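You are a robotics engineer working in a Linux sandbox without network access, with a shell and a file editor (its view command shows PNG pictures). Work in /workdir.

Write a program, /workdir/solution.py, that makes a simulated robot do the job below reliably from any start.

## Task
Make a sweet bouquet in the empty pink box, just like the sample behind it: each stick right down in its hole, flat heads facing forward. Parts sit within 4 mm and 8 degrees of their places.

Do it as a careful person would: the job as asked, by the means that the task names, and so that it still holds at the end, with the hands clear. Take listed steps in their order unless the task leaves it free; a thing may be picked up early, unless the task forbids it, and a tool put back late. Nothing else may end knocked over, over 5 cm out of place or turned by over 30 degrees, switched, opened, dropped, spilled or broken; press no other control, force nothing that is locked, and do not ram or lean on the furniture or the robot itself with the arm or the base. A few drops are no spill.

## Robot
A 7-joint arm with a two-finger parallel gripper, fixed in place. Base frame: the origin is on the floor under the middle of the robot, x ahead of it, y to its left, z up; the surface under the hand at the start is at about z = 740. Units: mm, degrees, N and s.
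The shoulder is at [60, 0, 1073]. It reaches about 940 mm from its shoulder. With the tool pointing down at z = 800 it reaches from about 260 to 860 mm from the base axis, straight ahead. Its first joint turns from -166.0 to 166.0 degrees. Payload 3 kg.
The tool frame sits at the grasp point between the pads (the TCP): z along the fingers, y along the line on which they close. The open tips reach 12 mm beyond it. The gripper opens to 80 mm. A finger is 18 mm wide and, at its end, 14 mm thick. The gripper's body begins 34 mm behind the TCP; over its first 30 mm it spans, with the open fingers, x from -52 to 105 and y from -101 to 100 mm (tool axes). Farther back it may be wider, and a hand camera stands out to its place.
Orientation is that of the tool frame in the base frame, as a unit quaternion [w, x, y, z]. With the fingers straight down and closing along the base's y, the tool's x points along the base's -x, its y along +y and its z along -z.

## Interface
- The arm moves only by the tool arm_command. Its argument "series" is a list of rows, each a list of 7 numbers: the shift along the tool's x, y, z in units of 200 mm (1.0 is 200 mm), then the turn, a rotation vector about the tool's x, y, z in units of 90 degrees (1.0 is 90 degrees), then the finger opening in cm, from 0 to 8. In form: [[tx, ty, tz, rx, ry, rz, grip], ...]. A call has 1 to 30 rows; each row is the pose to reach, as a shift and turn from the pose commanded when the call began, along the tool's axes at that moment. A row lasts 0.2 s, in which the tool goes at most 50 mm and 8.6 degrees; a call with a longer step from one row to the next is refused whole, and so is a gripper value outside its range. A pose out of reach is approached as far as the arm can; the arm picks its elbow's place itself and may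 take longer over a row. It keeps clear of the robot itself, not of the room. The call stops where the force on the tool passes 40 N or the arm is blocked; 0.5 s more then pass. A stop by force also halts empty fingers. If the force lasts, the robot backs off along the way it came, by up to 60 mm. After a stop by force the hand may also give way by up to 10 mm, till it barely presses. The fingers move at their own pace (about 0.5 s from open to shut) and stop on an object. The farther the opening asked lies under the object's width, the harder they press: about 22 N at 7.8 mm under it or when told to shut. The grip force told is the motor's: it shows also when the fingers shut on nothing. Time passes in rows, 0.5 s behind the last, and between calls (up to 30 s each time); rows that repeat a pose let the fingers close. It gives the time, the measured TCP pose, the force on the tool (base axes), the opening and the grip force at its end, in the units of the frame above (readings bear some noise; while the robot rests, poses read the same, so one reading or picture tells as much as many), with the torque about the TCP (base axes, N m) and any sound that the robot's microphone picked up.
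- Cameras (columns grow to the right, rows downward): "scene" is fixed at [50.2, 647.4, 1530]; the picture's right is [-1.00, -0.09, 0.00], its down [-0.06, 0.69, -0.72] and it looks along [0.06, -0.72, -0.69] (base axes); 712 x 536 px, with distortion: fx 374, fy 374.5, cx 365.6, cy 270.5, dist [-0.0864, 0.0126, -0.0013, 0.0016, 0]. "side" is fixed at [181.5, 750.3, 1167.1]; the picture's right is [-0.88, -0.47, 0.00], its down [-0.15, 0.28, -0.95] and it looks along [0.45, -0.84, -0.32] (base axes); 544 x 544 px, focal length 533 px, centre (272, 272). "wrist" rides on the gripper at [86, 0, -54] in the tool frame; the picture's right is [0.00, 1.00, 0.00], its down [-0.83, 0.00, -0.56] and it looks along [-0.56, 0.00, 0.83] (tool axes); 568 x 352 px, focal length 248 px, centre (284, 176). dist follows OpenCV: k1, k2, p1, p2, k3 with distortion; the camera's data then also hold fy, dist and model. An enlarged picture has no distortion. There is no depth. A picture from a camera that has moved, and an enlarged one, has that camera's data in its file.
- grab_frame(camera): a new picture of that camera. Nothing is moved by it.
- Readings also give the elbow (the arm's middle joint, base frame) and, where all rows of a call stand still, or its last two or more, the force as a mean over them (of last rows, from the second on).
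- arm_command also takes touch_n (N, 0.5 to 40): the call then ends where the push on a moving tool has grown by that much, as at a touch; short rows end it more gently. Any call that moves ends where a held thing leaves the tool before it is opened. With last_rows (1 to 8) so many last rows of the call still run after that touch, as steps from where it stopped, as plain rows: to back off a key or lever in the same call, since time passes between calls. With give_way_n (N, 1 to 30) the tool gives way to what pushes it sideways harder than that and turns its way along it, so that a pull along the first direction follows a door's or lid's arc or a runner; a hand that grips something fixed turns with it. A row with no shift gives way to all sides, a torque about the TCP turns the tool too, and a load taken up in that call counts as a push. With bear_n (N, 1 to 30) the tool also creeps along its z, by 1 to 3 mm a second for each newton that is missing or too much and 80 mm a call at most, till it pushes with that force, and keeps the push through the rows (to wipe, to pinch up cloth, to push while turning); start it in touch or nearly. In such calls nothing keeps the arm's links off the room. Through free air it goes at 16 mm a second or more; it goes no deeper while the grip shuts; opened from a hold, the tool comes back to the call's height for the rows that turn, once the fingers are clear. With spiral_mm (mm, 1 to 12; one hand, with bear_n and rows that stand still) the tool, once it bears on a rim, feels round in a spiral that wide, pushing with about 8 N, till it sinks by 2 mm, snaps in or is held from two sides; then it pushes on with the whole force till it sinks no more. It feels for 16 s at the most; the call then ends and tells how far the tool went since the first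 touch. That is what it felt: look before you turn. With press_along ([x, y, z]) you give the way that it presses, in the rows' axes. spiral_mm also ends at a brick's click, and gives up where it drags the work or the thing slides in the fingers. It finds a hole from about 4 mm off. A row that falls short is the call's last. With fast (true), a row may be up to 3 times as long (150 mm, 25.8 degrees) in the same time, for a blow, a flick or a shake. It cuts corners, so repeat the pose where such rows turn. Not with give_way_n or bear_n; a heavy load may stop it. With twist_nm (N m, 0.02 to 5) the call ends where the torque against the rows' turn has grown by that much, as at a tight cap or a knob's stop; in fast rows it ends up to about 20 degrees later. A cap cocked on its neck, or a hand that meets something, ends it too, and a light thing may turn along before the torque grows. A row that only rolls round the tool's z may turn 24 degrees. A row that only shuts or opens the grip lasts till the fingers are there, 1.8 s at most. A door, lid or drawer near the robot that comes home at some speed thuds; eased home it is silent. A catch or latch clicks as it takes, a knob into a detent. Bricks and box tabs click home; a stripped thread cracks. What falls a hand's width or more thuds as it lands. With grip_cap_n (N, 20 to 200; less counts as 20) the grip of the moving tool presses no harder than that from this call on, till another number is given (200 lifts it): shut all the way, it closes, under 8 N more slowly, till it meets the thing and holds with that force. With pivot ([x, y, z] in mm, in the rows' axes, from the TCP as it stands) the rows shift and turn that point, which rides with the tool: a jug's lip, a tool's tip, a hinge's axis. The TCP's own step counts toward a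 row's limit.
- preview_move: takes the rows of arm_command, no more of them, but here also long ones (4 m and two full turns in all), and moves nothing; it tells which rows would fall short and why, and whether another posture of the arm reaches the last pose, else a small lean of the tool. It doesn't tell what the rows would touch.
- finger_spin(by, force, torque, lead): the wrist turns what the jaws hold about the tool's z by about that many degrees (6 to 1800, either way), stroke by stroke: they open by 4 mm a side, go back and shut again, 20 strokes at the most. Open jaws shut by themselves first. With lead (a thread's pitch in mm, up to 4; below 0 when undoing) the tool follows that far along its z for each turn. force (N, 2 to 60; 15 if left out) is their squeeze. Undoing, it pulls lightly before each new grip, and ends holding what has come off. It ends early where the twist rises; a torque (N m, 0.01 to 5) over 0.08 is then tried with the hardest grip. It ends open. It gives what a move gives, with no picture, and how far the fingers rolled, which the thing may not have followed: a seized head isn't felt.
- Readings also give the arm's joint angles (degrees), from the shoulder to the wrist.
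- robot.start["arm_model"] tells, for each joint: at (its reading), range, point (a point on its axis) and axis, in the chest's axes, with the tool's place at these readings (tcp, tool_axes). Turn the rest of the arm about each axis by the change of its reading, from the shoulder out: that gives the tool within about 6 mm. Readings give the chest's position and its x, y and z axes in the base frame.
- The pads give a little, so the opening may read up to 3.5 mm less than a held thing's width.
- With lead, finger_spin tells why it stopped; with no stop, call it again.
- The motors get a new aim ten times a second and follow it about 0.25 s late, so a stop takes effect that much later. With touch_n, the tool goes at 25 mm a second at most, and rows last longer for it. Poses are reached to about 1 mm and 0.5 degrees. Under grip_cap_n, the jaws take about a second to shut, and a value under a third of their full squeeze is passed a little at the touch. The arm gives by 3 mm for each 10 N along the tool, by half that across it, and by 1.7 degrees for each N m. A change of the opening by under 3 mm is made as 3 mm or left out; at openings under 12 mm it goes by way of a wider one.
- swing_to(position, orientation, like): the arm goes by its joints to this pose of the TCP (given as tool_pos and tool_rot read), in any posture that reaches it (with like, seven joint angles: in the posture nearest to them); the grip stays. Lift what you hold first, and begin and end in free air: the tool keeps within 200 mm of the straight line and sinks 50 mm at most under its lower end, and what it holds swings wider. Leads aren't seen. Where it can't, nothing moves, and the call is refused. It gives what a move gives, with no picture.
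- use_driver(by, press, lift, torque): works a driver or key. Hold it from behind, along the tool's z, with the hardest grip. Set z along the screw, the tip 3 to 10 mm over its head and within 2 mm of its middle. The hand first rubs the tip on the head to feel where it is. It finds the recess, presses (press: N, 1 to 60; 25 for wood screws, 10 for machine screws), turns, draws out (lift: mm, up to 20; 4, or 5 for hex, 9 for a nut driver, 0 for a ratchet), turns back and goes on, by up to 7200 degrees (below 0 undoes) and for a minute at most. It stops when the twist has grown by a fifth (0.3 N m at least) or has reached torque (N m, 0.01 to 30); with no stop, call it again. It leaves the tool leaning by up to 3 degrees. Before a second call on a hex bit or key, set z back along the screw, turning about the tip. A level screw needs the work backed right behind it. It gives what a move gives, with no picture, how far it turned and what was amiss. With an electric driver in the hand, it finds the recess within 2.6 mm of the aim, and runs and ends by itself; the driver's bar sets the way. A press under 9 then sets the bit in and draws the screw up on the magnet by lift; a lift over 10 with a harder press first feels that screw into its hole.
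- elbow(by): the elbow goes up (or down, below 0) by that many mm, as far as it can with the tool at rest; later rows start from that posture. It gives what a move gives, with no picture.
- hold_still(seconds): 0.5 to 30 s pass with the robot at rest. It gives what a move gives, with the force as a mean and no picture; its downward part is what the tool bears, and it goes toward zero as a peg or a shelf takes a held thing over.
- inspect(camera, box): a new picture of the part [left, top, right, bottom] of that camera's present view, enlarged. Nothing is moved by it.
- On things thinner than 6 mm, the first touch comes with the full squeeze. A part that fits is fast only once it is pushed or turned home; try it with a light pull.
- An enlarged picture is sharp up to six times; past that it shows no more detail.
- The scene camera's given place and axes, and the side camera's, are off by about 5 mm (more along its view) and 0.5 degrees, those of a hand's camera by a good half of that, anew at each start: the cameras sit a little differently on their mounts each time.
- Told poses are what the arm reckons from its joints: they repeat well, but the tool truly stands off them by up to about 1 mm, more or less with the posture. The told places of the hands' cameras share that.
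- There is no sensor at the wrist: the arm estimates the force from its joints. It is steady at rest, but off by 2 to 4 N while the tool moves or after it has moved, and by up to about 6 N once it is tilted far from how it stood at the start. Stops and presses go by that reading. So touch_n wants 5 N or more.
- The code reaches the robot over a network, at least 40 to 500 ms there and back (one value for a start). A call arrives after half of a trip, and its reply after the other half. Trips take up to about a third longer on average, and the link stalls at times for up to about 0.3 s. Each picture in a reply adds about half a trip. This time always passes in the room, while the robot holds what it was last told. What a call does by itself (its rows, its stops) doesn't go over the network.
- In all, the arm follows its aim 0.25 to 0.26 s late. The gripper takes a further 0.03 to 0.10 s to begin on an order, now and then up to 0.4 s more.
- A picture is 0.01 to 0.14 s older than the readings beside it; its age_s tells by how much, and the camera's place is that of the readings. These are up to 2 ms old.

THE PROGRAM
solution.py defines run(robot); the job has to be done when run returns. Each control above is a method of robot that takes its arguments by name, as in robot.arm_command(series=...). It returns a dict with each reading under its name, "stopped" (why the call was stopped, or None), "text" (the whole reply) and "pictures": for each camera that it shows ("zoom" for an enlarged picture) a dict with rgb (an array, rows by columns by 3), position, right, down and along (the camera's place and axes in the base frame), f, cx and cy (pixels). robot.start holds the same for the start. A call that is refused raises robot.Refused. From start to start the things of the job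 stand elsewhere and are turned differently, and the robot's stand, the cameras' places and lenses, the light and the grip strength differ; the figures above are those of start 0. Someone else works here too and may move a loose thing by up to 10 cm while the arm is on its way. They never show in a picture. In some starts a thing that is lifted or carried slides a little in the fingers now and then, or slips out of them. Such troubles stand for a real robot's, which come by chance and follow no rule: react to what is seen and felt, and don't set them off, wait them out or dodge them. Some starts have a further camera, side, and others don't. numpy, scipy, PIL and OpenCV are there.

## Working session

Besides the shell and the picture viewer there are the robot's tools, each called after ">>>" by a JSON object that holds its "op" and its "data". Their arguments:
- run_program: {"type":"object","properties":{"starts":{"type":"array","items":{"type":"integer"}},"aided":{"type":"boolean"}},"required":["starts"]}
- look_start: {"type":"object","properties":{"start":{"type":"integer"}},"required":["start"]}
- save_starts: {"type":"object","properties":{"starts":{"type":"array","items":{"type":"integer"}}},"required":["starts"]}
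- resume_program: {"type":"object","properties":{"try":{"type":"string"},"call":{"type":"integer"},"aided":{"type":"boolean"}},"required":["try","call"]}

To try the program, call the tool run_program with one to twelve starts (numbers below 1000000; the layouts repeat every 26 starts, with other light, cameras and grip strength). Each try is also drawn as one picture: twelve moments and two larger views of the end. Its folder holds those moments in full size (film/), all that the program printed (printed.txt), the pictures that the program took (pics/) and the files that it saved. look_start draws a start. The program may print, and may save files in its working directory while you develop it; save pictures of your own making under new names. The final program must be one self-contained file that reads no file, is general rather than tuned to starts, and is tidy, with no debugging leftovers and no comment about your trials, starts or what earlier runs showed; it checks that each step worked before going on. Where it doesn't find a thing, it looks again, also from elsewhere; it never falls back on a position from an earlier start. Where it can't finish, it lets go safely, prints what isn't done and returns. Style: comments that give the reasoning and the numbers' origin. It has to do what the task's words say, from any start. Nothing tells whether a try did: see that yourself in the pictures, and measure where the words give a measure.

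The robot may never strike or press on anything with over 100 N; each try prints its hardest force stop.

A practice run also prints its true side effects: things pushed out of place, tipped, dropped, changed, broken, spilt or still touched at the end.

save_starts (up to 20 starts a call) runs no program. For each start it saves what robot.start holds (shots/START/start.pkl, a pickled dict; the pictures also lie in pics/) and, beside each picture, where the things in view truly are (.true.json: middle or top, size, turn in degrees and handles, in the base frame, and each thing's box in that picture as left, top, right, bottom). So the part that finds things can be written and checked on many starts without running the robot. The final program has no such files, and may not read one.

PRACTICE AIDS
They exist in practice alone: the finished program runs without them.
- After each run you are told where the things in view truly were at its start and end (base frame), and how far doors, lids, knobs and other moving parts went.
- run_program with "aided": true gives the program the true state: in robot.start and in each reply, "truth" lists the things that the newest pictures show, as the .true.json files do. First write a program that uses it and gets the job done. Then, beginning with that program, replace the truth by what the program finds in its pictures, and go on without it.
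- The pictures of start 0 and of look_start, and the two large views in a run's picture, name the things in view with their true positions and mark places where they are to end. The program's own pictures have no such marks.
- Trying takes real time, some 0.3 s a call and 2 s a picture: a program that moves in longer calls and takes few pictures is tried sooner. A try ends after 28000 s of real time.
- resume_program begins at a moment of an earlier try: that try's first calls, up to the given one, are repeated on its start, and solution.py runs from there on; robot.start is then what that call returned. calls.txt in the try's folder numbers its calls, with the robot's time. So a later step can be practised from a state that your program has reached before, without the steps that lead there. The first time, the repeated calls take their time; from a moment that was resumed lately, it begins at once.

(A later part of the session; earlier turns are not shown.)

```bash
cd /workdir && cat src/j_work.py
```

```text
# ---------------------------------------------------------------- making the moves

TOUCH = 6.0         # N; the reading wanders by up to 4 N while the arm moves
SEATED = (-8, 15)   # mm short of its seat that a stick in its hole may seem, if it has slid in the pads
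# Where a stick's tip tries for its hole, the likeliest first: mostly along the way that it
# swings about the pads' line of closing. The countersink takes a tip that is 2.7 mm off, so
# these leave no gap.
PECKS = sorted(((4.5 * (along + aside % 2 / 2), 3.9 * aside) for along in range(-4, 5) for aside in range(-2, 3)),
               key=lambda peck: np.hypot(peck[0], 2 * peck[1]))[:13]


def log(*words):  # DEV
    print(*[np.round(w, 1) if isinstance(w, (float, np.ndarray, np.floating)) else w for w in words])  # DEV


class Worker(Surveyor):
    """Takes and places the sweets, and checks each step by eye and by touch."""

    def __init__(self, robot):
        super().__init__(robot)
        self.planner = Planner(self.arm, self.scene)
        self.focus = None       # the place of the work in hand
        self.checked = set()    # holes of the box that were looked at, with no mishap since

    def confirm(self, view, holder=None):
        """Holds a new view against the scene, and fits the block at hand anew unless its
        top is seen at under 20 degrees."""
        scene = self.scene
        for sweet in scene.sweets:
            if view.frames(sweet.pose[:3, 3], -15) and view.scale(sweet.pose[:3, 3]) > 0.8:
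                share, seen = colour_share(sweet, [view], [scene.blind(view, sweet)])
                if seen > 0.8 and share < 0.1 and not sweet.doubted:
                    sweet.doubted = True
                    raise Surprise(f"a {sweet} is no longer where it was", sweet.pose[:3, 3])
        if holder and angle_between(view.eye - holder.pose[:3, 3], EZ) < 70:
            before = holder.pose  # DEV
            fits = scene.refit_holder(holder, [view], known=True)
            log("   holder", fits, (holder.pose - before)[:2, 3], difference(holder.pose, before)[1])  # DEV
            if fits is False:
                raise Surprise(f"the {holder.name} is no longer where it was", holder.pose[:3, 3])

    def sight(self, sweet, holder=None):
        """Takes a picture and fits a sweet anew to it, unless it is hidden."""
        view = self.picture()
        self.confirm(view, holder)
        before = sweet.pose
        quality = self.scene.refit(sweet, [view], [self.scene.blind(view, sweet)])
        log("   sight", quality and quality * 100, (sweet.pose - before)[:3, 3], turn_of(before[:3, :3].T @ sweet.pose[:3, :3]))  # DEV
        if quality is not None and quality < 0.2:
            sweet.pose = before
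            raise Surprise(f"a {sweet} is not as it should be", before[:3, 3])

    def check_load(self, near):
        """Finds how the held sweet lies in the hand, in view of bare wood near a pose, since
        a stick hardly shows against the white box. Some grips hide the stick altogether."""
        load, obstacles = self.arm.load, self.scene.obstacles()
        if not unseen(load.sweet.kind, inverse(load.grip)[None])[0] and any(
                self.travel(tool, obstacles) for tool in backdrops(obstacles, near, load)[:9:3]):
            grip = stick_in_hand(self.picture(), load)
            load.grip = load.grip if grip is None else grip
            log("   load", grip is not None, "turn", turn_of(load.grip[:3, :3] @ load.taken[:3, :3].T), "tip", carry(load.grip, load.sweet.kind.tip) - carry(load.taken, load.sweet.kind.tip),  # DEV
                "w", self.arm.width(), "at", (self.arm.aim - near)[:3, 3].round())  # DEV

    def approach(self, tool, opening):
        """Goes to a pose with the fingers no wider than need be, and opens them there."""
        arm = self.arm
        if opening < arm.opening:
            arm.grip(opening)
        if not self.travel(tool, self.scene.obstacles()):
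            self.planner.failed.append(backed(tool, -HOVER))
            raise Surprise("the hand found no way to its work")
        if opening > arm.opening:
            arm.grip(opening)

    def pinch(self, move):
        """Looks at a sweet from close by, comes in round it and shuts the fingers on it."""
        arm, sweet = self.arm, move.sweet
        self.approach(backed(sweet.pose @ move.hold, HOVER), move.width + 2 * GAP)
        self.sight(sweet, sweet.holder)
        tool = sweet.pose @ move.hold
        aim = tool if sweet.holder else shifted(tool, -0.7 * EZ)    # brushing the table is better than pinching too high
        arm.move(backed(aim, HOVER))
        arm.touch(aim, TOUCH + 2)
        there = difference(arm.measured(), tool)[0] < 3
        if there:
            arm.grip(0)
            # the pads centre it between them, and square a head that they take by its faces
            grip = shifted(inverse(move.hold), (inverse(arm.measured()) @ tool)[:3, 3] * (1, 0, 1))
            if sweet.kind is not BALL and on_faces(sweet.kind, move.hold):
                grip = pose(swing(grip[:3, 1], grip[1, 1] * EY)) @ grip
            arm.load = Load(sweet, grip, move.width)
        log("   shut", there, arm.width(), move.width, np.array(arm.reading["contact_force"]), (arm.measured() - tool)[:3, 3])  # DEV
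        if not arm.holds():
            arm.load = None
            arm.grip(max(arm.width(), move.width) + 2 * GAP)
            arm.move(backed(arm.aim, HOVER), step=15)
            self.planner.failed.append(tool)
            sweet.seen_close = False
            raise Surprise(f"the fingers did not get a {sweet} between them")
        self.scene.sweets.remove(sweet)

    def take(self, move):
        self.pinch(move)
        sweet = move.sweet
        self.planner.note(move)
        sweet.holder = sweet.hole = None
        if not self.arm.move(shifted(self.arm.aim, move.out), step=15):
            self.planner.failed.append(sweet.pose @ move.hold)
            raise Surprise(f"a {sweet} did not come up ({self.arm.reading['stopped']})")

    def lower(self, place, axis, force=TOUCH, past=2.5):
        """Lowers the held sweet by touch, to a little past its place; tells how far short it stays."""
        arm = self.arm
        arm.touch(shifted(place, -past * axis) @ inverse(arm.load.grip), force, step=1.5)
        if not arm.holds():
            raise Surprise(f"a {arm.load.sweet} slipped in or out of the fingers")
        short = (arm.measured() @ arm.load.grip - place)[:3, 3] @ axis
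        log("   down", short, bool(arm.reading["stopped"]), np.array(arm.reading["contact_force"]))  # DEV
        return short

    def bring(self, spot):
        """Takes the held sweet to the way out of its spot."""
        arm, load = self.arm, self.arm.load
        if not self.travel(shifted(spot.pose, spot.out) @ inverse(load.grip), self.scene.obstacles()):
            self.planner.failed.append(spot.pose @ inverse(load.grip))
            raise Surprise(f"the hand found no way with a {load.sweet}")
        if not arm.holds():
            raise Surprise(f"a {load.sweet} slipped in or out of the fingers", arm.aim[:3, 3])

    def peck(self, seat, axis):
        """Tries a stick in its hole, and tells how far short of its seat it stays. Only one that
        is well past the mouth gets a firmer push, as any other might fold over in the pads.
        If it stays out, or finds no bottom, it is lifted again."""
        self.arm.move(shifted(seat, (HOLE_DEPTH + 7) * axis) @ inverse(self.arm.load.grip), step=15)
        short = self.lower(seat, axis)
        if 3 < short < HOLE_DEPTH - 8:
            short = self.lower(seat, axis, force=2.5 * TOUCH)
        if short < -2:
            short = self.lower(seat, axis, past=2 - SEATED[0])
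        if not SEATED[0] < short < SEATED[1]:
            self.arm.move(shifted(self.arm.aim, (HOLE_DEPTH + 7 - min(short, HOLE_DEPTH)) * axis), step=15)
        return short

    def insert(self, spot):
        """Looks at the stick, then at the hole, and tries. A touch on the top tells how far the
        sweet has slid along its stick, so it looks and tries once more; then it pecks round about.
        If the top seems to sink meanwhile, the stick is folding over, and more pecks are no use."""
        arm, load, axis = self.arm, self.arm.load, unit(spot.out)
        in_holder, top = inverse(spot.holder.pose) @ spot.pose, 0
        for count, (along, aside) in enumerate([(0, 0), *PECKS]):
            if count < 2:
                self.check_load(shifted(spot.pose, spot.out) @ inverse(load.grip))
                self.bring(spot)
                self.confirm(self.picture(), spot.holder)
                spot.pose = spot.holder.pose @ in_holder
            mouth = frame_of(axis, arm.aim[:3, 1] + 0.01 * arm.aim[:3, 0])
            short = self.peck(shifted(spot.pose, carry(mouth, (along, aside, 0))), axis)
            if short <= SEATED[0]:
                break
            if short < SEATED[1]:
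                load.sweet.fault = short / 3
                return
            self.checked.clear()
            if count == 0 and short > HOLE_DEPTH + 1.5:
                load.taken, load.grip = (grip @ pose(pos=(HOLE_DEPTH - short) * EZ) for grip in (load.taken, load.grip))
            elif short < top - 3:
                break
            else:
                top = max(top, short)
        self.bring(spot)
        load.unsure = True
        raise Surprise(f"a {load.sweet} did not go into its hole")

    def release(self, place, holder=None, hole=None):
        arm, sweet = self.arm, self.arm.load.sweet
        opening, arm.load = arm.load.width + 2 * GAP, None
        arm.grip(opening)
        sweet.pose, sweet.holder, sweet.hole = place, holder, hole
        self.scene.sweets.append(sweet)
        arm.move(backed(arm.aim, HOVER), step=15)

    def lay(self, spot):
        """Lowers the held sweet till its head is on the table. A sloping stick touches first
        and turns in the pads; one that stays on end is left to topple."""
        arm, load = self.arm, self.arm.load
        self.bring(spot)
        fall = spot.pose[2, 3] - self.scene.table.z - load.sweet.kind.half[1] + 7
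        if self.lower(shifted(spot.pose, -fall * EZ), EZ) > fall + 17 and not load.unsure:
            arm.move(shifted(arm.aim, spot.out), step=15)
            load.unsure = True
            raise Surprise(f"a {load.sweet} met something on its way down to the table")
        self.release(arm.measured() @ load.grip)
        self.examine(load.sweet)

    def put(self, spot):
        load = self.arm.load
        sweet, self.focus = load.sweet, spot.pose[:3, 3]
        if not spot.holder:
            self.lay(spot)
            return
        self.insert(spot)
        self.release(spot.pose, spot.holder, spot.hole)
        if sweet.kind is not BALL and not on_faces(sweet.kind, inverse(load.taken)):
            sweet.fault = max(sweet.fault, 1.1)     # only a grip on its faces squares a head
        self.sight(sweet)

    def right(self, move):
        """Pinches a sweet in its hole, by the faces if it has any, turns it to face forward
        and presses it home."""
        sweet, spot = move.sweet, move.spot
        self.planner.rightings[spot.hole] += 1
        self.checked.discard(spot.hole)
        in_holder = inverse(spot.holder.pose) @ spot.pose
        self.pinch(move)
        seat = spot.holder.pose @ in_holder
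        self.arm.move(shifted(seat, 2 * unit(spot.out)) @ inverse(self.arm.load.grip))
        sweet.fault = self.lower(seat, unit(spot.out), 2 * TOUCH) / 3
        self.release(seat, spot.holder, spot.hole)

    def drag(self, drag):
        """The force is held at a touch's while the hand goes along; at that the pads hold a
        head better than the table does. Three times that force means that it has jammed."""
        arm, sweet = self.arm, drag.sweet
        self.planner.note(drag)
        self.approach(shifted(drag.tool, HOVER * EZ), 0)
        before = sweet.pose
        self.sight(sweet)
        tool = shifted(drag.tool, (sweet.pose - before)[:3, 3])
        arm.move(shifted(tool, HOVER * EZ))
        arm.touch(shifted(tool, -4 * EZ), TOUCH)
        landed = abs((arm.measured() - tool)[2, 3]) < 3
        log("   press", (arm.measured() - tool)[:3, 3])  # DEV
        if landed:
            down = (arm.aim[:3, :3].T @ -EZ).tolist()
            arm.follow(arm.path(arm.aim, shifted(arm.aim, drag.by), step=6), bear_n=TOUCH, press_along=down, touch_n=3 * TOUCH)
            arm.aim = arm.measured()
            log("   dragged", (arm.aim - tool)[:3, 3], arm.reading["stopped"], np.array(arm.reading["contact_force"]))  # DEV
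            sweet.pose = pose(drag.place[:3, :3], sweet.pose[:3, 3] + (arm.aim - tool)[:3, 3] * (1, 1, 0))
        else:
            self.planner.failed.append(tool)
        arm.move(shifted(arm.aim, HOVER * EZ), step=15)
        self.examine(sweet)

    def examine(self, sweet):
        """Looks from two sides at a sweet that has just been let go of on the table."""
        count, before = len(self.scene.sweets), sweet.pose  # DEV
        sweet.seen_close = False
        views = self.close_views(sweet)
        if not views:
            raise Surprise(f"the camera found no way to a {sweet}")
        self.scene.review(sweet, views)
        log("   lies", (self.scene.sweets[-1].pose - before)[:3, 3], difference(self.scene.sweets[-1].pose, before)[1], self.scene.sweets[-1].quality * 100)  # DEV
        if str(sweet) in self.scene.lacking():
            raise Surprise(f"a {sweet} does not lie where it was left")

    def check_box(self):
        """Looks at the bouquet from above and from both sides. What is more than 3 mm too high,
        5 degrees turned or 3.6 mm off at its middle is at fault, which leaves a margin to the 4 mm
        and 8 degrees. Each stick rests against a side of its hole, so only a lean to the front or
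        back can add to that."""
        scene, box = self.scene, self.scene.box
        self.focus = box.pose[:3, 3]
        views = [view for aside in (-20, 0, 20)
                 for view in self.look(carry(box.pose, 60 * EZ), 300, box.pose[:3, :3] @ turn(aside * EY) @ (0, -0.15, 1), 330)]
        if views and scene.refit_holder(box, views, known=True) is False:
            raise Surprise("the box is no longer where it was")
        for sweet in [sweet for sweet in scene.sweets if sweet.holder is box]:
            quality = scene.refit(sweet, *scene.clear_views(sweet, views))
            if quality is not None and quality < 0.2:
                raise Surprise(f"a {sweet} is not in its place in the box")
            off = inverse(box.seat(sweet.hole, sweet.kind)) @ sweet.pose
            turned = 0 if sweet.kind is BALL else wrap(heading(off[:3, 0]), 180)
            log("   check", sweet.hole, quality and quality * 100, off[:3, 3], turned)  # DEV
            lever = (sweet.kind.reach + sweet.kind.half[2] - HOLE_DEPTH) / 2
            lean = np.hypot(off[1, 3] / (sweet.kind.reach - HOLE_DEPTH / 2), np.radians(PLAY))
            sweet.fault = max(off[2, 3] / 3, abs(turned) / 5, lever * lean / 3.6)
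        self.checked = {sweet.hole for sweet in scene.sweets if scene.placed(sweet)}

    def step(self, move):
        self.focus = move.sweet.pose[:3, 3]
        log(describe(move))  # DEV
        if isinstance(move, Drag):
            self.drag(move)
        elif move.sweet.holder and (move.sweet.holder, move.sweet.hole) == (move.spot.holder, move.spot.hole):
            self.right(move)
        else:
            if not self.arm.load:
                self.take(move)
            self.put(move.spot)

    def unjam(self, stations, obstacles):
        """An arm at a joint's limit cannot follow a line. It goes by its joints instead, to the
        nearest station that takes it no closer to anything; failing that, it feels its way back."""
        arm, model = self.arm, self.arm.model
        goals = [pose(turn(about * EZ)) @ station for station in stations for about in (0, -20, 20)]
        for goal in sorted(goals, key=lambda goal: difference(goal, arm.aim)[0]):
            (posture,), (slack,) = model.posture(goal[None])
            q = arm.joints() + span(0, 1, 0.02)[:, None] * (posture - arm.joints())
            tools = model.forward(q)[0]
            tools = tools @ inverse(tools[0]) @ arm.aim
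            room = np.minimum(obstacles.links_room(q), obstacles.hand_room(tools, arm.span()))
            if arm.load:
                room = np.minimum(room, obstacles.sweet_room(arm.load.sweet.kind, tools @ arm.load.grip))
            if slack > 10 and room.min() > min(room[0], 12) - 2:
                arm.swing(goal, posture)
                return
        arm.touch(backed(arm.aim, HOVER), 2 * TOUCH)

    def rise(self):
        """Draws the hand straight up, or else up and inward, to where it is clear of everything."""
        arm, obstacles = self.arm, self.scene.obstacles()
        if arm.width() <= 1:
            arm.load = None
        elif arm.load and not arm.holds():      # it is still there, but has spun from its rim onto its faces
            arm.load.grip, arm.load.width, arm.load.unsure = arm.load.grip @ pose(turn(90 * EZ)), arm.width(), True
        for _ in range(3):
            stations = stations_above(arm.aim)
            free = arm.model.slack(arm.joints()[None])[0] > 1
            if free and any(self.travel(tool, obstacles) for tool in stations[stations[:, 2, 3] >= 1000]):
                return
            log("   unjam", arm.joints())  # DEV
            self.unjam(stations[1:], obstacles)

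    def work(self):
        """Moves on as long as there is a move. After a surprise the scene is looked over anew,
        and the box is checked whenever a row of it is full, while the hand can still get at it."""
        scene, surprise, stuck = self.scene, Surprise("nothing has been seen yet"), False
        for _ in range(100):        # a plain run takes about 25 turns
            try:
                if surprise:
                    place, surprise = surprise.place if surprise.place is not None else self.focus, None
                    self.checked.clear()
                    if scene.table:
                        self.rise()
                    self.survey(place)
                filled = {sweet.hole for sweet in scene.sweets if scene.placed(sweet)}
                if not self.arm.load and any(set(row) <= filled and not set(row) <= self.checked for row in scene.box.rows()):
                    self.check_box()
                move = self.planner.next_move()
                if move:
                    stuck = False
                    self.step(move)
                elif stuck or not scene.unfilled():
                    return
                else:
                    stuck = True
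                    self.planner.failed.clear()
                    self.rise()
                    self.survey()
            except Surprise as new:
                log("SURPRISE", new)  # DEV
                surprise = new
            except (ValueError, IndexError, self.robot.Refused) as error:    # a fit that came to nothing, or a refused move
                log("SURPRISE Error", __import__("traceback").format_exc())  # DEV
                surprise = Surprise(str(error))

    def leave(self):
        """Lays down whatever is still in the hand, and takes the hand away."""
        arm = self.arm
        if arm.holds():
            arm.load.unsure = True
            move = self.planner.route([arm.load.sweet], [], aside=True)
            if move:
                self.put(move.spot)
        if arm.holds():         # no good place was found: straight down, till it rests on something
            arm.touch(shifted(arm.aim, (self.scene.table.z - arm.aim[2, 3]) * EZ), TOUCH)
            self.release(arm.measured() @ arm.load.grip)
        self.rise()
```

```bash
cd /workdir && sed -n 1,340p src/i_plan.py
```

```text
# ---------------------------------------------------------------- planning the moves

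GAP = 4.0           # between each pad and the head while the open hand comes or goes
HOVER = 60.0        # the hand stops and looks this far back from a sweet
DRAW = HOLE_DEPTH + 22      # out of a hole, to where the tip is seen clear of the hole
DETOUR = 6.0        # what a second pick costs, against 9 for the least room allowed


class Grips:
    """Ways to hold a sweet: tool poses in its frame, the widths held and what each costs."""

    def __init__(self, holds, widths, costs):
        self.holds, self.widths, self.costs = np.array(holds), np.array(widths), np.array(costs)

    def __len__(self):
        return len(self.costs)

    def __getitem__(self, index):
        return Grips(self.holds[index], self.widths[index], self.costs[index])

    def __add__(self, other):
        return Grips(*(np.concatenate([getattr(self, name), getattr(other, name)]) for name in ("holds", "widths", "costs")))

    def best(self, extra, count=None):
        """Those that stay possible with extra costs, the cheapest first."""
        costs = self.costs + extra
        return Grips(self.holds, self.widths, costs)[np.argsort(costs)[:np.isfinite(costs).sum()][:count]]


def flush(back, normal, beyond):
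    """How far along a normal the TCP is when the finger's lowest corner (12 mm ahead of it and
    9 aside) reaches so far beyond: the way to take a thing off a level top with a leaning hand."""
    along = back @ normal
    return np.sign(along) * (12 * abs(along) + 9 * np.sqrt(max(1 - along ** 2, 0)) - beyond) * normal


def edge_choices(kind, tilts, rises, abouts, slides):
    """Grips on the rim of a flat head. Those with a rise stay that much short of the far face."""
    x, y, z = 2 * kind.half
    for tilt, rise in itertools.product(tilts, rises):
        back = turn(tilt * EX) @ EZ
        if rise is None or abs(tilt) >= 30:
            place = 3 * back if rise is None else flush(back, EY, y / 2 - rise)
            cost = (1.5 if rise is None else 2 + rise / 3) + abs(tilt) / 30
            for about, slide in itertools.product(abouts if kind is SWIRL else (0,), slides):
                rot = turn(about * EY)          # a disc has many diameters
                slide *= 16 if kind is TOFFEE else 4
                yield (rot @ back, rot @ EX, rot @ (place + (slide + 7 * (kind is STAR)) * EZ), x,
                       cost + abs(about) / 25 + 2 * bool(slide))
            for side in (-1, 1) * (kind in (TOFFEE, BOW) and 45 <= abs(tilt)):  # lengthwise, beside the stick
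                rot = turn(90 * EY)
                yield rot @ back, EZ, rot @ place + 14.5 * side * EX, z, cost + 6


def plain_choices(kind):
    """Yields the way back from the head, the line of closing, the TCP, the width and the cost.
    A grip on the flat faces from above is best, as it squares the head in the pads."""
    if kind is BALL:
        for about, tilt, roll in itertools.product(range(0, 360, 30), range(0, 121, 15), range(0, 180, 30)):
            rot = turn(about * EZ) @ turn(tilt * EY) @ turn(roll * EZ)
            if tilt or not about:
                yield rot[:, 2], rot[:, 1], 5 * rot[:, 2], 2 * kind.half[0], tilt / 30
        return
    for tilt, depth in itertools.product(range(-90, 91, 15), (3, 9)):
        back = turn(tilt * EY) @ EZ
        if depth < kind.half[2] / 2:
            yield back, EY, depth * back, 2 * kind.half[1], abs(tilt) / 30
    yield from edge_choices(kind, range(-135, 136, 15), (None, 1.5), (0, -25, 25, -50, 50), (0,))


def tight_choices(kind):
    """More grips for a sweet that lies in a tight place, with its y upright: in finer steps,
    off the middle of the pads, and on the stick."""
    if kind is BALL:
        for about, tilt, slant in lattice(np.arange(0, 180, 7.5), range(-60, 61, 15), (-20, -10, 0, 10, 20)):
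            rot = turn(-90 * EX) @ turn(about * EZ) @ turn(slant * EX) @ turn(tilt * EY)
            for aside, depth in itertools.product((0, -4.5, 4.5), (6, 9)):
                yield (rot[:, 2], rot[:, 1], rot @ (aside, 0, depth), 2 * kind.half[0],
                       depth - 5 + abs(aside) / 2 + angle_between(rot[:, 2], EZ) / 30)
    else:
        tilts = [side * tilt for side in (-1, 1) for tilt in range(40, 141, 10)]
        yield from edge_choices(kind, tilts, (1.5, 3.5), range(-50, 51, 10), (-1, 0, 1))
        for tilt, depth, slide, slant in lattice(tilts, (0.1, 0.4, 0.7), (-0.8, -0.55, -0.3, 0.3), (0, -10, 10)):
            rot = turn(tilt * EY) @ turn(slant * EX)        # for one that stands on its rim
            yield (rot[:, 2], rot[:, 1], kind.half * (depth * turn(tilt * EY) @ EZ + slide * EZ), 2 * kind.half[1],
                   abs(tilt) / 30 + 3 * abs(slide) + 8 * depth ** 2 + abs(slant) / 2)
    for below, about, tilt in lattice(np.arange(14, kind.reach - kind.neck - 5, 12), range(0, 360, 15), range(45, 181, 15)):
        rot, back = turn(about * EZ), turn(tilt * EX) @ EZ
        if kind is BALL or about % 45 == 0:
            yield (rot @ back, rot @ EX, rot @ flush(back, EY, 4.3) - (kind.neck + below) * EZ, 2 * STICK_RADIUS,
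                   5 + below / 30 + tilt / 60 + abs(tilt - 90) / 20)


@functools.cache
def grips_of(kind, choices=plain_choices):
    """Each choice with the camera on either side, unless the hand itself would meet the sweet."""
    backs, closings, places, widths, costs = (np.array(column * 2) for column in zip(*choices(kind)))
    closings[len(closings) // 2:] *= -1
    grips = Grips(frame_of(-backs, closings, places), widths, costs)
    room = np.min([hand_to_balls(backed(grips.holds, by), grips.widths + 2 * GAP, kind.body) for by in (0, 15, 30)], 0)
    return grips[room > 1]


def usual_grips(kind, count):
    """The cheapest plain grips; of a ball's all that come from one side, as its seats turn every way."""
    grips = grips_of(kind)
    return grips[(np.abs(grips.holds[:, 1, 2]) < 0.01) & (grips.holds[:, 0, 2] < 0.01)] if kind is BALL else grips.best(0, count)


def on_faces(kind, holds):
    """Whether grips close on the two flat faces of a head."""
    return (np.abs(holds[..., 1, 1]) > 0.9) & (holds[..., 2, 3] > -kind.neck)


def on_end(sweet):
    """Whether a loose sweet's stick slopes by over 20 degrees."""
    return abs(sweet.pose[2, 2]) > 0.35


def unseen(kind, holds):
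    """Whether grips put the stick out of the camera's view (47 and 34 degrees to each side)."""
    seen = carry(inverse(holds @ MOUNT), [0.6 * kind.tip])[:, 0]
    return (np.abs(seen[:, :2]) > seen[:, 2:] * (1.07, 0.67)).any(1)


def tightness(room):
    """The cost of little room: none from 8 mm on. Under what is needed it is a last resort,
    since a finger may then land on something and has to try again."""
    return np.where(room < 0, np.inf, np.maximum(8 - room, 0) ** 2 / 4 + 12 * np.maximum(NEED - room, 0))


def leaning(tools):
    """The cost of a tool far from upright; level is the most that the table allows."""
    lean = angle_between(tools[:, :3, 2], -EZ)
    return np.where(lean > 92, np.inf, np.maximum(lean - 45, 0) / 15)


def strain(obstacles, tools):
    """What the arm's postures for these poses cost, and the postures. Corrections by eye take
    a few degrees, and a wrist that is bent backward is hard to get to."""
    room, q = obstacles.arm_room(tools)
    room = np.minimum(room, 2 * obstacles.model.slack(q) - 6)
    return tightness(room - 2) / 3 + np.maximum(np.abs(q[:, 4]) - 115, 0) / 20, q


class Spot:
    """A place for a sweet, with the way out of it."""

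    def __init__(self, place, holder=None, hole=None, cost=0.0):
        self.pose, self.holder, self.hole, self.cost = place, holder, hole, cost
        self.out = DRAW * (place[:3, 2] if holder else EZ)


class Move:
    """One sweet's trip: how it is held and lifted, and where it goes."""

    def __init__(self, sweet, hold, width, out, spot, cost):
        self.sweet, self.hold, self.width, self.out, self.spot, self.cost = sweet, hold, width, out, spot, cost


def rate_grips(obstacles, grips, places, outs):
    """What it costs to use grips at places: the open hand comes in along its fingers, and
    the shut hand goes the way out (or the same in reverse). Infinite where it cannot."""
    tools = places @ grips.holds
    costs, tight = leaning(tools), np.zeros(len(grips))
    stages = [(backed(tools, by), 2 * GAP) for by in (0, HOVER / 3, HOVER * 2 / 3, HOVER)]
    stages += [(shifted(tools, share * outs), 0) for share in (0.5, 1)]
    for poses, gap in stages:
        alive = np.isfinite(costs + tight)
        if alive.any():
            room = obstacles.hand_room(poses[alive], grips.widths[alive] + gap)
            tight[alive] = np.maximum(tight[alive], tightness(room)) + 0.1 * tightness(room)
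    first = np.zeros((len(grips), 7))
    for stage in (0, 3, 5):
        alive = np.isfinite(costs + tight)
        if alive.any():
            cost, q = strain(obstacles, stages[stage][0][alive])
            first[alive] = q if stage == 0 else first[alive]
            swing = np.abs(q - first[alive]).max(1)     # large near a singular posture
            costs[alive] += cost + np.where(swing < 40, np.maximum(swing - 20, 0) / 4, np.inf)
    return costs + tight


def way_out(sweet, obstacles):
    """How a sweet is lifted: out of its hole, or as nearly straight up as takes it away from
    all that it touches. None if something lies on it."""
    if sweet.holder:
        ways = (sweet.holder.pose @ sweet.holder.holes[sweet.hole])[None, :3, 2]
    else:
        ways = [EZ] + [turn(about * EZ) @ turn(slant * EY) @ EZ for slant in (25, 50) for about in range(0, 360, 45)]
    body = sweet.body()[sweet.kind.body[:, 2] > HOLE_DEPTH + 4 - sweet.kind.reach] if sweet.holder else sweet.body()
    for way in ways:
        room = obstacles.to_all(body[:, :3] + span(0, DRAW, 3)[:, None, None] * way) - body[:, 3]
        if (room > np.minimum(room[0], 1) - 2).all():       # a brush of 2 mm is within what is known
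            return DRAW * way
    return None


def costs_at(spots, grips, obstacles):
    """For each spot, the least that any of the grips costs there."""
    if not spots or not len(grips):
        return np.full(len(spots), np.inf)
    spot, grip = lattice(range(len(spots)), range(len(grips))).T
    places, outs = np.array([one.pose for one in spots]), np.array([one.out for one in spots])
    return (grips.costs[grip] + rate_grips(obstacles, grips[grip], places[spot], outs[spot])).reshape(len(spots), -1).min(1)


def priced(spots, costs):
    for spot, cost in zip(spots, costs):
        spot.cost = cost
    return [spot for spot in spots if np.isfinite(spot.cost)]


def cheapest_moves(sweet, picks, out, spots, obstacles):
    """Pairs of grip and spot are tried in the order of the least that they could cost, till
    no cheaper one is to be had. Several grips are kept, as the arm may have no way to the best."""
    if not spots or not len(picks):
        return []
    grip, spot = lattice(range(len(picks)), range(len(spots))).T
    places, outs, extras = (np.array([getattr(one, name) for one in spots])[spot] for name in ("pose", "out", "cost"))
    blind = unseen(sweet.kind, picks.holds) * np.where(on_faces(sweet.kind, picks.holds), DETOUR, 2 * DETOUR)
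    # a long stick that is not held squarely may miss its hole, which does less harm in a stand
    shaky = 2 * DETOUR * (sweet.kind.reach > SWIRL.reach) * ~on_faces(sweet.kind, picks.holds)
    names = np.array([one.holder.name if one.holder else "table" for one in spots])[spot]
    known = picks.costs[grip] + extras + blind[grip] * (names != "table") + shaky[grip] * (names == "box")
    least = known + leaning(places @ picks.holds[grip])
    least, costs = least.reshape(len(picks), -1), np.full((len(picks), len(spots)), np.inf)
    each = max(3, 12 // len(picks))
    for count in range(80):
        kept = np.sort(costs, 1)[:, :each]
        least[least + 1.5 > kept[:, -1:]] = np.inf
        batch, found = np.argsort(least, None)[:min(np.isfinite(least).sum(), 150)], np.isfinite(kept[:, 0]).sum()
        if not len(batch) or found and count >= 20 or found > 3 and kept.min() < least.min() + 1.5:
            break
        costs.flat[batch] = known[batch] + rate_grips(obstacles, picks[grip[batch]], places[batch], outs[batch])
        least.flat[batch] = np.inf
    moves = [Move(sweet, picks.holds[i], picks.widths[i], out, spots[j], costs[i, j])
             for i in range(len(picks)) for j in np.argsort(costs[i])[:each] if np.isfinite(costs[i, j])]
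    return sorted(moves, key=lambda move: move.cost)[:12]


class Lane:
    """The room that the arm and a sweet need: the hand's poses, and the sweet's shifts."""

    def __init__(self, model, sweet, tools, opening, shifts):
        self.tools, self.openings = np.array(tools), np.full(len(tools), opening)
        self.swept = cKDTree((sweet.body()[:, :3] + shifts[:, None]).reshape(-1, 3))
        self.links = link_balls(model, model.posture(self.tools)[0])

    def blocked_by(self, kind, place):
        body = np.c_[carry(place, kind.body[:, :3]), kind.body[:, 3]]
        return (hand_to_balls(self.tools, self.openings, body).min() < 5 or self.swept.query(body[:, :3])[0].min() < 4
                or (cKDTree(body[:, :3]).query(self.links)[0] - LINK_RADII).min() < 10)


def grip_lanes(model, sweet, grips, out):
    """Yields the cost and the lane of each grip."""
    for tool, width, cost in zip(sweet.pose @ grips.holds, grips.widths, grips.costs):
        tools = [backed(tool, by) for by in (0, 30, HOVER)] + [shifted(tool, out)]
        yield cost, Lane(model, sweet, tools, width + 2 * GAP, span(0.15, 1, 0.08)[:, None] * out)


class Drag:
    """A lying sweet that no grip can reach is pressed by the shut fingertips and drawn along."""

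    def __init__(self, sweet, tool, place, cost):
        self.sweet, self.tool, self.place, self.cost = sweet, tool, place, cost
        self.by = (place - sweet.pose)[:3, 3]

    def lane(self, model):
        shifts = span(0, 1, 0.1)[:, None] * self.by
        tools = [shifted(self.tool, shift + height * EZ) for shift in shifts for height in (0, HOVER)]
        return Lane(model, self.sweet, tools, 0, np.r_[shifts, 8 * EZ[None]] + 3 * EZ)


def presses(sweet, off_middle):
    """Tool poses with the lowest part of the shut fingertips (18 by 28 mm) on a head: on its
    middle, or as far from that as the head stays flat on the table."""
    rots = np.array([turn(about * EZ) @ turn(lean * EY) @ turn(roll * EZ) @ DOWN for lean in (0, 10, 20, 30, 40)
                     for about in range(0, 360 if lean else 1, 30) for roll in range(0, 360, 30 if lean else 10)])
    lowest = np.c_[np.clip(-10 * rots[:, 2, :2], -1, 1) * (9, 14), np.full(len(rots), 12)]
    shifts = {SWIRL: ring(13, 13, 8), TOFFEE: [-16 * EZ, 9 * EZ]}.get(sweet.kind if off_middle else None, [0 * EZ])
    overhang = np.where(rots[:, 2, 2:] < -0.99, 1.5, 1)       # level fingertips bear with any part
    tools = pose(rots, (*sweet.pose[:2, 3], carry(sweet.pose, sweet.kind.head)[:, 2].max()) - (rots @ lowest[..., None])[..., 0])
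    return np.concatenate([shifted(tools, overhang * (sweet.pose[:3, :3] @ shift) * (1, 1, 0)) for shift in shifts])


def rate_presses(obstacles, tools):
    """What it costs to come straight down to these poses with the fingers shut, or to leave them.
    Their hold on a head is sure up to a lean of 30 degrees."""
    lean = angle_between(tools[:, :3, 2], -EZ)
    costs = lean / 15 + 2 * DETOUR * (lean > 35)
    for height in (0, HOVER / 2, HOVER):
        alive = np.isfinite(costs)
        if alive.any():
            costs[alive] += tightness(obstacles.hand_room(shifted(tools[alive], height * EZ), 0)) / (1 + height / 20)
    for height in (0, HOVER):
        alive = np.isfinite(costs)
        if alive.any():
            costs[alive] += strain(obstacles, shifted(tools[alive], height * EZ))[0]
    return costs


def drawn_along(sweet, way, obstacles):
    """Yields the poses, every 10 mm, of a sweet drawn along by its head, for as long as it brushes
    no harder against anything than at first. A trailing stick that meets a block swings aside."""
    def rooms(place, measure):
        return measure(carry(place, body[:, :3]) + 2 * EZ) - body[:, 3]

    body, place = sweet.kind.body, sweet.pose
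    least = np.minimum(rooms(place, obstacles.to_all), 1) - 1
    for _ in range(24):
        place = shifted(place, 10 * way)
        under = place[:3, 3] - (sweet.kind.half[1] + 12) * EZ
        for _ in range(5):
            if (rooms(place, obstacles.to_solids) < least).any() and way @ place[:3, 2] > 0:
                place = pose(turn(3 * np.sign(np.cross(place[:3, 2], way)[2]) * EZ) @ place[:3, :3], place[:3, 3])
        if ((rooms(place, obstacles.to_all) < least - 1).any() or obstacles.to_solids(under[None])[0] > -6
                or obstacles.table.inside(under) < 50):
            return
        yield place


def straight_drags(sweet, obstacles):
    """The drags that the sweet and the hand can make, every 20 degrees and 30 mm."""
    tools = presses(sweet, False)
    costs = rate_presses(obstacles, tools)
    if costs.min() > 2 * DETOUR:
        more = presses(sweet, True)
        tools, costs = np.r_[tools, more], np.r_[costs, rate_presses(obstacles, more) + DETOUR / 2]
    order = np.argsort(costs)[:min(np.isfinite(costs).sum(), 150)]
    tools, costs, drags = tools[order], costs[order], []
    for about in range(0, 360, 20) if len(tools) else ():
        alive, worst = np.arange(len(tools)), costs.copy()
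        for count, place in enumerate(drawn_along(sweet, turn(about * EZ) @ EX, obstacles), 1):
            by = (place - sweet.pose)[:3, 3]
            worst[alive] = np.maximum(worst[alive], tightness(obstacles.hand_room(shifted(tools[alive], by), 0)))
            alive = alive[np.isfinite(worst[alive])]
```

```bash
cd /workdir && sed -n 341,660p src/i_plan.py
```

```text
            if not len(alive):
                break
            if count % 3 == 0 or count == 2:
                best = alive[np.argsort(worst[alive])[:12]]
                totals = np.maximum(worst[best], rate_presses(obstacles, shifted(tools[best], by)))
                if np.isfinite(totals).any():
                    drags.append(Drag(sweet, tools[best[totals.argmin()]], place, totals.min() + count / 6))
    return drags


class Planner:
    """Chooses the next move. The box is filled row by row from its lowest sweets to its
    tallest, so that the hand always passes over what is in it already."""

    def __init__(self, arm, scene):
        self.arm, self.scene = arm, scene
        self.failed = []            # tool poses at which a grip has failed
        self.detours = Counter()    # by sort, loose and standing ones apart: moves that did not end in the box
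        self.rightings = Counter()  # by hole: how often its sweet was set right
        self.emptied = Counter()    # by hole: how often its sweet had to make way
        self.cleared = []           # where a sweet was for which a lane was cleared, and that lane

    def spent(self, sweet):
        return self.detours[str(sweet), bool(sweet.holder)]

    def note(self, move):
        """Counts a move as it begins. Detours get dearer with their number, so none goes on for ever."""
        sweet = move.sweet
        self.detours[str(sweet), bool(sweet.holder)] += isinstance(move, Drag) or move.spot.holder is not self.scene.box
        self.emptied[sweet.hole] += sweet.holder is self.scene.box

    def shunned(self, tools):
        """The cost of coming near where the hand has failed before."""
        marks = carry(tools, 40 * np.eye(3))
        return sum(4 * (np.abs(marks - carry(tool, 40 * np.eye(3))).max((1, 2)) < 20) for tool in self.failed)

    def picks(self, sweet, obstacles):
        """The grips by which a sweet can be taken from where it is, and its way out."""
        if self.arm.load:
            return Grips([inverse(self.arm.load.grip)], [self.arm.load.width], [0.0]), None
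        found, out = grips_of(sweet.kind)[:0], way_out(sweet, obstacles)
        for choices in (plain_choices, tight_choices):
            if out is not None and (choices is plain_choices or not sweet.holder and found.costs.min(initial=99) > DETOUR):
                grips = grips_of(sweet.kind, choices)
                grips = grips.best(rate_grips(obstacles, grips, sweet.pose, out) + self.shunned(sweet.pose @ grips.holds), 120)
                found = (found + grips).best(0, 120)
        return found, out

    def seats(self, sweet, holder, holes, obstacles):
        """In the box a flat head faces forward, with either face; elsewhere it may turn freely."""
        kind = sweet.kind
        spins = range(0, 360, 180 if holder is self.scene.box and kind is not BALL else 30)
        above = kind.body[kind.body[:, 2] > HOLE_DEPTH + 5 - kind.reach]
        holes = [hole for hole in holes if (hole in self.scene.free_holes(holder) or (holder, hole) == (sweet.holder, sweet.hole))
                 and obstacles.to_balls(carry(holder.pose @ holder.holes[hole], np.outer(span(0, 30, 3), EZ))).min() > MOUTH_RADIUS]
        spots = [Spot(holder.seat(hole, kind) @ pose(turn(spin * EZ)), holder, hole) for hole in holes for spin in spins]
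        return [spot for spot in spots if (obstacles.to_all(
            carry(spot.pose, above[:, :3]) + np.array([0, 0.5, 1])[:, None, None] * spot.out) - above[:, 3]).min() > 0]

    def goals(self, sweet, holes, obstacles):
        return self.seats(sweet, self.scene.box, [hole for hole in holes if str(self.scene.wanted(hole)) == str(sweet)], obstacles)

    def stand_spots(self, sweet, goals, obstacles):
        """Holes of the stands in which a sweet can be taken anew, by a grip that suits a goal.
        One that is only put aside has no goal yet, and any plain grip will do; but it should stay
        the hand's half width away from the loose sweets that are still to be taken, and out of
        the lanes that were cleared for others."""
        spots = [spot for block in self.scene.stands for spot in self.seats(sweet, block, self.scene.free_holes(block), obstacles)]
        grips = usual_grips(sweet.kind, 60)
        grips = grips.best(np.min([rate_grips(obstacles, grips, goal.pose, goal.out) for goal in goals] or [0], 0),
                           30 if sweet.kind is BALL else 8)
        costs = costs_at(spots, grips, obstacles)
        if not goals:
            loose = [other for other in self.scene.kit() if not other.holder and other is not sweet]
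            lanes = [lane for place, lane in self.cleared
                     if any(difference(place, other.pose)[0] < 10 for other in self.scene.kit() if other is not sweet)]
            crowds = [sum(np.linalg.norm((spot.pose - other.pose)[:2, 3]) < 130 for other in loose)
                      + 4 * any(lane.blocked_by(sweet.kind, spot.pose) for lane in lanes) for spot in spots]
            costs = np.minimum(costs, DETOUR) + DETOUR / 2 * np.array(crowds)
        return priced(spots, costs + DETOUR * (1 + self.spent(sweet) / 2))

    def open_table(self, kind, rots, obstacles):
        """Poses of a sweet, turned in these ways, on open parts of the table near the box. A ball
        rolls round its stick's tip, so it is best left twice its length from the edge, and 500 mm
        out, where the hand can lean to every side."""
        table = self.scene.table
        heads = lattice(np.arange(-800, 801, 60), np.arange(-800, 801, 60), [table.z + 1])
        heads = heads[(np.abs(np.linalg.norm(heads[:, :2], axis=1) - 570) < 190) & (table.inside(heads) > 100)]
        heads = heads[obstacles.in_the_open(heads)]
        costs = (np.linalg.norm(heads - self.scene.box.pose[:3, 3], axis=1) - 2 * np.minimum(table.inside(heads), 180)
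                 - 5 * np.minimum(np.linalg.norm(heads[:, :2], axis=1), 500))
        heads = heads[np.argsort(costs)[:12:2]]
        heights = (kind.body[:, 3] - rots[:, 2] @ kind.body[:, :3].T).max(1)
        places = [pose(rot, head + height * EZ) for head in heads for rot, height in zip(rots, heights)]
        return [place for place in places if table.inside(carry(place, kind.tip)) > 30
                and obstacles.sweet_room(kind, shifted(place, 20 * EZ)[None])[0] > 15]

    def table_spots(self, sweet, obstacles):
        """Places where a sweet can lie in the open and be taken from beyond its head, by a
        hand that leans 45 degrees, and so leans no more than that when it has righted it."""
        rots = [frame_of(turn(yaw * EZ) @ EX, face * EZ, (0, 0, 0))[:3, :3] for yaw in range(0, 360, 30) for face in (-1, 1)]
        spots = [Spot(place) for place in self.open_table(sweet.kind, np.array(rots), obstacles)]
        grips = grips_of(sweet.kind)
        grips = grips[(np.abs(grips.holds[:, 0, 1]) > 0.99) & (np.abs(np.abs(grips.holds[:, 1, 2]) - 0.707) < 0.01)
                      & (grips.holds[:, 2, 2] < 0)]
        return priced(spots, costs_at(spots, grips, obstacles) + DETOUR * (2 + self.spent(sweet)))

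    def last_spots(self, sweet, hold, obstacles):
        """Places on the table for a sweet that the hand cannot lay flat: with the pads side by
        side, so that it can turn between them, and with its head as low and its stick as level as
        can be. A lean of over 15 degrees toward the camera would bring that down on the table first."""
        rots = np.array([turn(yaw * EZ) @ turn(lean * EY) @ DOWN for yaw in range(0, 360, 30) for lean in (-15, 10, 30, 50)])
        extra = DETOUR * (self.spent(sweet) + (0 if on_end(sweet) else 5))
        return [Spot(place, cost=(place[2, 3] - self.scene.table.z) / 5 + DETOUR * abs(place[2, 2]) + extra)
                for place in self.open_table(sweet.kind, rots @ hold[:3, :3].T, obstacles)]

    def passable(self, move):
        """Whether the arm has a way to the sweet, and with it to its spot."""
        arm, sweet = self.arm, move.sweet
        start = arm.aim if arm.load else shifted(sweet.pose @ move.hold, move.out)
        goal = shifted(move.spot.pose @ move.hold, move.spot.out)
        load = Load(sweet, inverse(move.hold), move.width)
        if find_way(arm, self.scene.obstacles([sweet]), start, goal, move.width, load) is None:
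            return False
        hover = backed(sweet.pose @ move.hold, HOVER)
        return arm.load or find_way(arm, self.scene.obstacles(), arm.aim, hover, move.width + 2 * GAP) is not None

    def first_passable(self, moves):
        return next((move for move in sorted(moves, key=lambda move: move.cost)[:24] if self.passable(move)), None)

    def route(self, sweets, holes, lane=None, aside=False, only_easy=False):
        """A move that takes one of the sweets toward one of the box's holes: straight there if
        that is easy, else by way of a stand or of the open table, for a better grip. With
        `aside` it is enough that the sweet leaves its place. It is not put down in `lane`."""
        def moves_to(spots, sweet, picks, out, obstacles):
            spots = [spot for spot in spots if not (lane and lane.blocked_by(sweet.kind, spot.pose))]
            if self.arm.load:
                spots = [spot for spot in spots if not (spot.holder and self.arm.load.unsure)
                         and not np.any(self.shunned(spot.pose @ picks.holds))]
            return cheapest_moves(sweet, picks, out, spots, obstacles)

        cases, moves = [], []
        for sweet in sweets:
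            obstacles = self.scene.obstacles([sweet])
            goals = self.goals(sweet, holes, obstacles)
            picks, out = self.picks(sweet, obstacles) if goals or aside else ([], None)
            if len(picks):
                cases.append((goals, (sweet, picks, out, obstacles)))
                direct = moves_to(*cases[-1][:1], *cases[-1][1])
                moves += direct
                easy = self.first_passable(move for move in direct if move.cost < 1.5 * DETOUR)
                if easy:
                    return easy
        if only_easy:
            return None
        for goals, case in cases:
            in_vain = case[0].holder and not aside and self.spent(case[0]) > 8
            if not in_vain and (min((move.cost for move in moves), default=np.inf) > 2.5 * DETOUR or case is cases[0][1]):
                moves += moves_to(self.stand_spots(case[0], goals, case[3]), *case)
        awkward = [case for _, case in cases if self.arm.load or not case[0].holder and self.spent(case[0]) <= 8
                   and (lane or not ((case[1].costs < DETOUR) & (case[1].holds[:, 2, 2] < -0.7)).any())]
        for case in awkward:
            limit = 99 if case[3].in_the_open(case[0].pose[:3, 3]) and not self.arm.load else 3
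            if min((move.cost for move in moves), default=np.inf) > limit * DETOUR:
                moves += moves_to(self.table_spots(case[0], case[3]), *case)
        return self.first_passable(moves) or self.first_passable(
            move for sweet, picks, out, obstacles in awkward for i, hold in enumerate(picks.holds[:6])
            for move in moves_to(self.last_spots(sweet, hold, obstacles), sweet, picks[[i]], out, obstacles))

    def drags(self, sweet, obstacles):
        """Drags after which a sweet is much easier to take, the best first."""
        if sweet.holder or sweet.kind is BALL or self.spent(sweet) > 8:
            return []
        now = self.picks(sweet, obstacles)[0].costs.min(initial=np.inf)
        drags = straight_drags(sweet, obstacles) if now > 2 * DETOUR else []
        grips = grips_of(sweet.kind)
        grips = grips[np.isfinite(leaning(sweet.pose @ grips.holds)) & (np.abs((sweet.pose @ grips.holds)[:, 2, 1]) < 0.3)]
        ends = costs_at([Spot(drag.place) for drag in drags], grips, obstacles)
        for drag, end in zip(drags, ends):
            drag.cost += DETOUR + 2 * end + np.sum(self.shunned(drag.tool[None]))
        return sorted((drag for drag, end in zip(drags, ends) if end < now - DETOUR), key=lambda drag: drag.cost)

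    def drag(self, sweets):
        drags = [drag for sweet in sweets for drag in self.drags(sweet, self.scene.obstacles([sweet]))[:3]]
        return next((drag for drag in sorted(drags, key=lambda drag: drag.cost) if find_way(
            self.arm, self.scene.obstacles(), self.arm.aim, shifted(drag.tool, HOVER * EZ), 0)), None)

    def lanes(self, sweet, holes, movable):
        """The picks, drags and ways into the box that would be much easier without the movable
        sweets, each with its cost."""
        model, bare, full = self.arm.model, self.scene.obstacles([sweet, *movable]), self.scene.obstacles([sweet])
        if self.scene.placed(sweet):
            yield from grip_lanes(model, sweet, self.pinches(sweet, bare)[1], 2 * EZ)
            return
        (picks, out), taking = self.picks(sweet, bare), self.picks(sweet, full)[0].costs.min(initial=np.inf)
        yield from grip_lanes(model, sweet, picks[picks.costs < taking - DETOUR][:20], out)
        yield from ((drag.cost, drag.lane(model)) for drag in self.drags(sweet, bare)[:8])
        grips = usual_grips(sweet.kind, 150)
        now = costs_at(self.goals(sweet, holes, full), grips, full).min(initial=np.inf)
        for goal in self.goals(sweet, holes, bare)[:4] if now > 2 * DETOUR and np.isfinite(taking) else ():
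            puts = grips.best(rate_grips(bare, grips, goal.pose, goal.out), 6)
            yield from grip_lanes(model, Sweet(sweet.kind, sweet.colour, goal.pose), puts[puts.costs < now - DETOUR], goal.out)

    def unblock(self, sweets, holes, aside=False, patience=8):
        """A move that takes another sweet out of the lane that the fewest block. One that is
        in its place in the box counts double, as it has to go back, and makes way twice at most."""
        scene, options = self.scene, []
        for sweet in sweets:
            movable = [other for other in scene.sweets if other is not sweet and self.spent(other) <= patience
                       and (other in scene.kit() or scene.placed(other) and self.emptied[other.hole] < 2)]
            for cost, lane in self.lanes(sweet, [] if aside else holes, movable):
                blockers = [other for other in movable if lane.blocked_by(other.kind, other.pose)]
                options.append((cost + DETOUR * sum(1 + scene.placed(other) for other in blockers), sweet, lane, blockers))
        for _, sweet, lane, blockers in sorted((option for option in options if option[3]), key=lambda option: option[0])[:5]:
            move = self.route(blockers, holes, lane, aside=True) or self.drag(blockers)
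            if move:
                self.cleared.append((sweet.pose, lane))
                return move
        return None

    def advance(self, sweets, holes, aside=False):
        """A move that brings one of the sweets nearer to the box: itself, or what is in its way.
        Drags that may upset something come last: of a bow, which is hardly longer than thick,
        and of a sweet on which another one lies."""
        move = self.route(sweets, holes, aside=aside)
        if move and move.cost <= 4.5 * DETOUR:
            return move
        last = [sweet for sweet in sweets if sweet.kind is BOW or way_out(sweet, self.scene.obstacles([sweet])) is None]
        return (self.drag(sweet for sweet in sweets if sweet not in last)
                or self.unblock(sweets, holes, aside, 2 if move else 8) or move or self.drag(last))

    def pinches(self, sweet, obstacles):
        """The seat nearest to how a sweet stands in its hole, and the grips that set it right
        there: on its faces, if it has any."""
        seat, grips = self.scene.box.seat(sweet.hole, sweet.kind), grips_of(sweet.kind)
        if sweet.kind is BALL:
            seat = frame_of(seat[:3, 2], sweet.pose[:3, 1], seat[:3, 3])
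        else:
            seat = frame_of(seat[:3, 2], seat[:3, 1] * np.sign(seat[:3, 1] @ sweet.pose[:3, 1]), seat[:3, 3])
            grips = grips[on_faces(sweet.kind, grips.holds)]
        return seat, grips.best(np.maximum(*(rate_grips(obstacles, grips, place, 2 * EZ) for place in (sweet.pose, seat)))
                                + self.shunned(sweet.pose @ grips.holds), 6)

    def righting(self, sweet):
        """A pinch that sets a sweet right. If it is plainly wrong and hemmed in, its neighbours
        have to make way."""
        seat, grips = self.pinches(sweet, self.scene.obstacles([sweet]))
        for hold, width, cost in zip(grips.holds, grips.widths, grips.costs):
            if find_way(self.arm, self.scene.obstacles(), self.arm.aim, backed(sweet.pose @ hold, HOVER), width + 2 * GAP):
                return Move(sweet, hold, width, 2 * EZ, Spot(seat, self.scene.box, sweet.hole), cost)
        return self.unblock([sweet], []) if sweet.fault > 1.5 else None

    def later(self, holes):
        """The obstacles as they will be when these holes are filled and the kit is gone."""
        box = self.scene.box
        filled = [Sweet(one.kind, one.colour, box.seat(one.hole, one.kind)) for one in self.scene.pattern if one.hole in holes]
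        return self.scene.obstacles(self.scene.kit(), filled)

    def urgent(self, sweet, rows):
        """Whether a loose sweet had better be fetched before the next row goes into the box:
        because it stands on end and may topple, because it is hard to take and the arm will need the
        room over the box, which only the balls leave free, or because those before it would shut it in."""
        if on_end(sweet):
            return True
        if self.scene.wanted(rows[0][0]).kind.reach > BALL.reach:
            if self.picks(sweet, self.scene.obstacles([sweet]))[0].costs.min(initial=np.inf) > 2 * DETOUR:
                return True
        if self.scene.box.distance(sweet.pose[:3, 3]) > 160:
            return False
        last = max(i for i, row in enumerate(rows) if str(sweet) in [str(self.scene.wanted(hole)) for hole in row])
        now, then = (self.picks(sweet, self.later(holes))[0].costs.min(initial=np.inf) for holes in ([], sum(rows[:last + 1], [])))
        return then >= max(now + 3, DETOUR)

    def cost_as_last(self, hole, holes):
        """What it costs to fill a hole after the other ones."""
        kind, obstacles = self.scene.wanted(hole).kind, self.later(set(holes) - {hole})
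        return costs_at([Spot(self.scene.box.seat(hole, kind), self.scene.box)], grips_of(kind).best(0, 150), obstacles)[0]

    def layers(self, row):
        """Splits a row so that the holes which their neighbours would shut in come first."""
        costs = np.array([self.cost_as_last(hole, row) for hole in row])
        hard = [hole for hole, cost in zip(row, costs) if cost > max(DETOUR, costs.min() + 1)]
        return (self.layers(hard) if hard else []) + [[hole for hole in row if hole not in hard]]

    def rows(self):
        """The holes still to be filled, row by row. The front row may come last if the hand
        can still get at it then: in the stand its sweets are hemmed in by taller ones."""
        holes = self.scene.unfilled()
        rows = [[hole for hole in row if hole in holes] for row in self.scene.box.rows() if set(row) & set(holes)]
        if len(rows) > 1 and rows[0] == [0] and self.cost_as_last(0, holes) < 1.5 * DETOUR:
            rows.append(rows.pop(0))
        return self.layers(rows[0]) + rows[1:] if rows else []

    def next_move(self):
        """The move to make now, or None if there is nothing more that can be done."""
        def needed(holes):
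            sorts = {str(self.scene.wanted(hole)) for hole in holes}
            return sorted((sweet for sweet in self.scene.kit() if str(sweet) in sorts), key=lambda sweet: bool(sweet.holder))

        for sweet in self.scene.sweets:
            if sweet.fault > 1 and self.scene.placed(sweet) and self.rightings[sweet.hole] < 3 and not self.arm.load:
                move = self.righting(sweet)
                if move:
                    return move
        rows = self.rows()
        if not rows:
            return None
        now = rows[0] + [0] * (rows[-1] == [0])
        if self.arm.load:
            return self.route([self.arm.load.sweet], now, aside=True)
        urgent = [sweet for sweet in needed(sum(rows, [])) if not sweet.holder and self.urgent(sweet, rows)]
        move = urgent and self.advance(urgent, now, aside=True)
        move = move or rows[0] != now and self.route(needed([0]), [0], only_easy=True)
        for row in rows:
            move = move or self.advance(needed(row), row)
        return move or None
```

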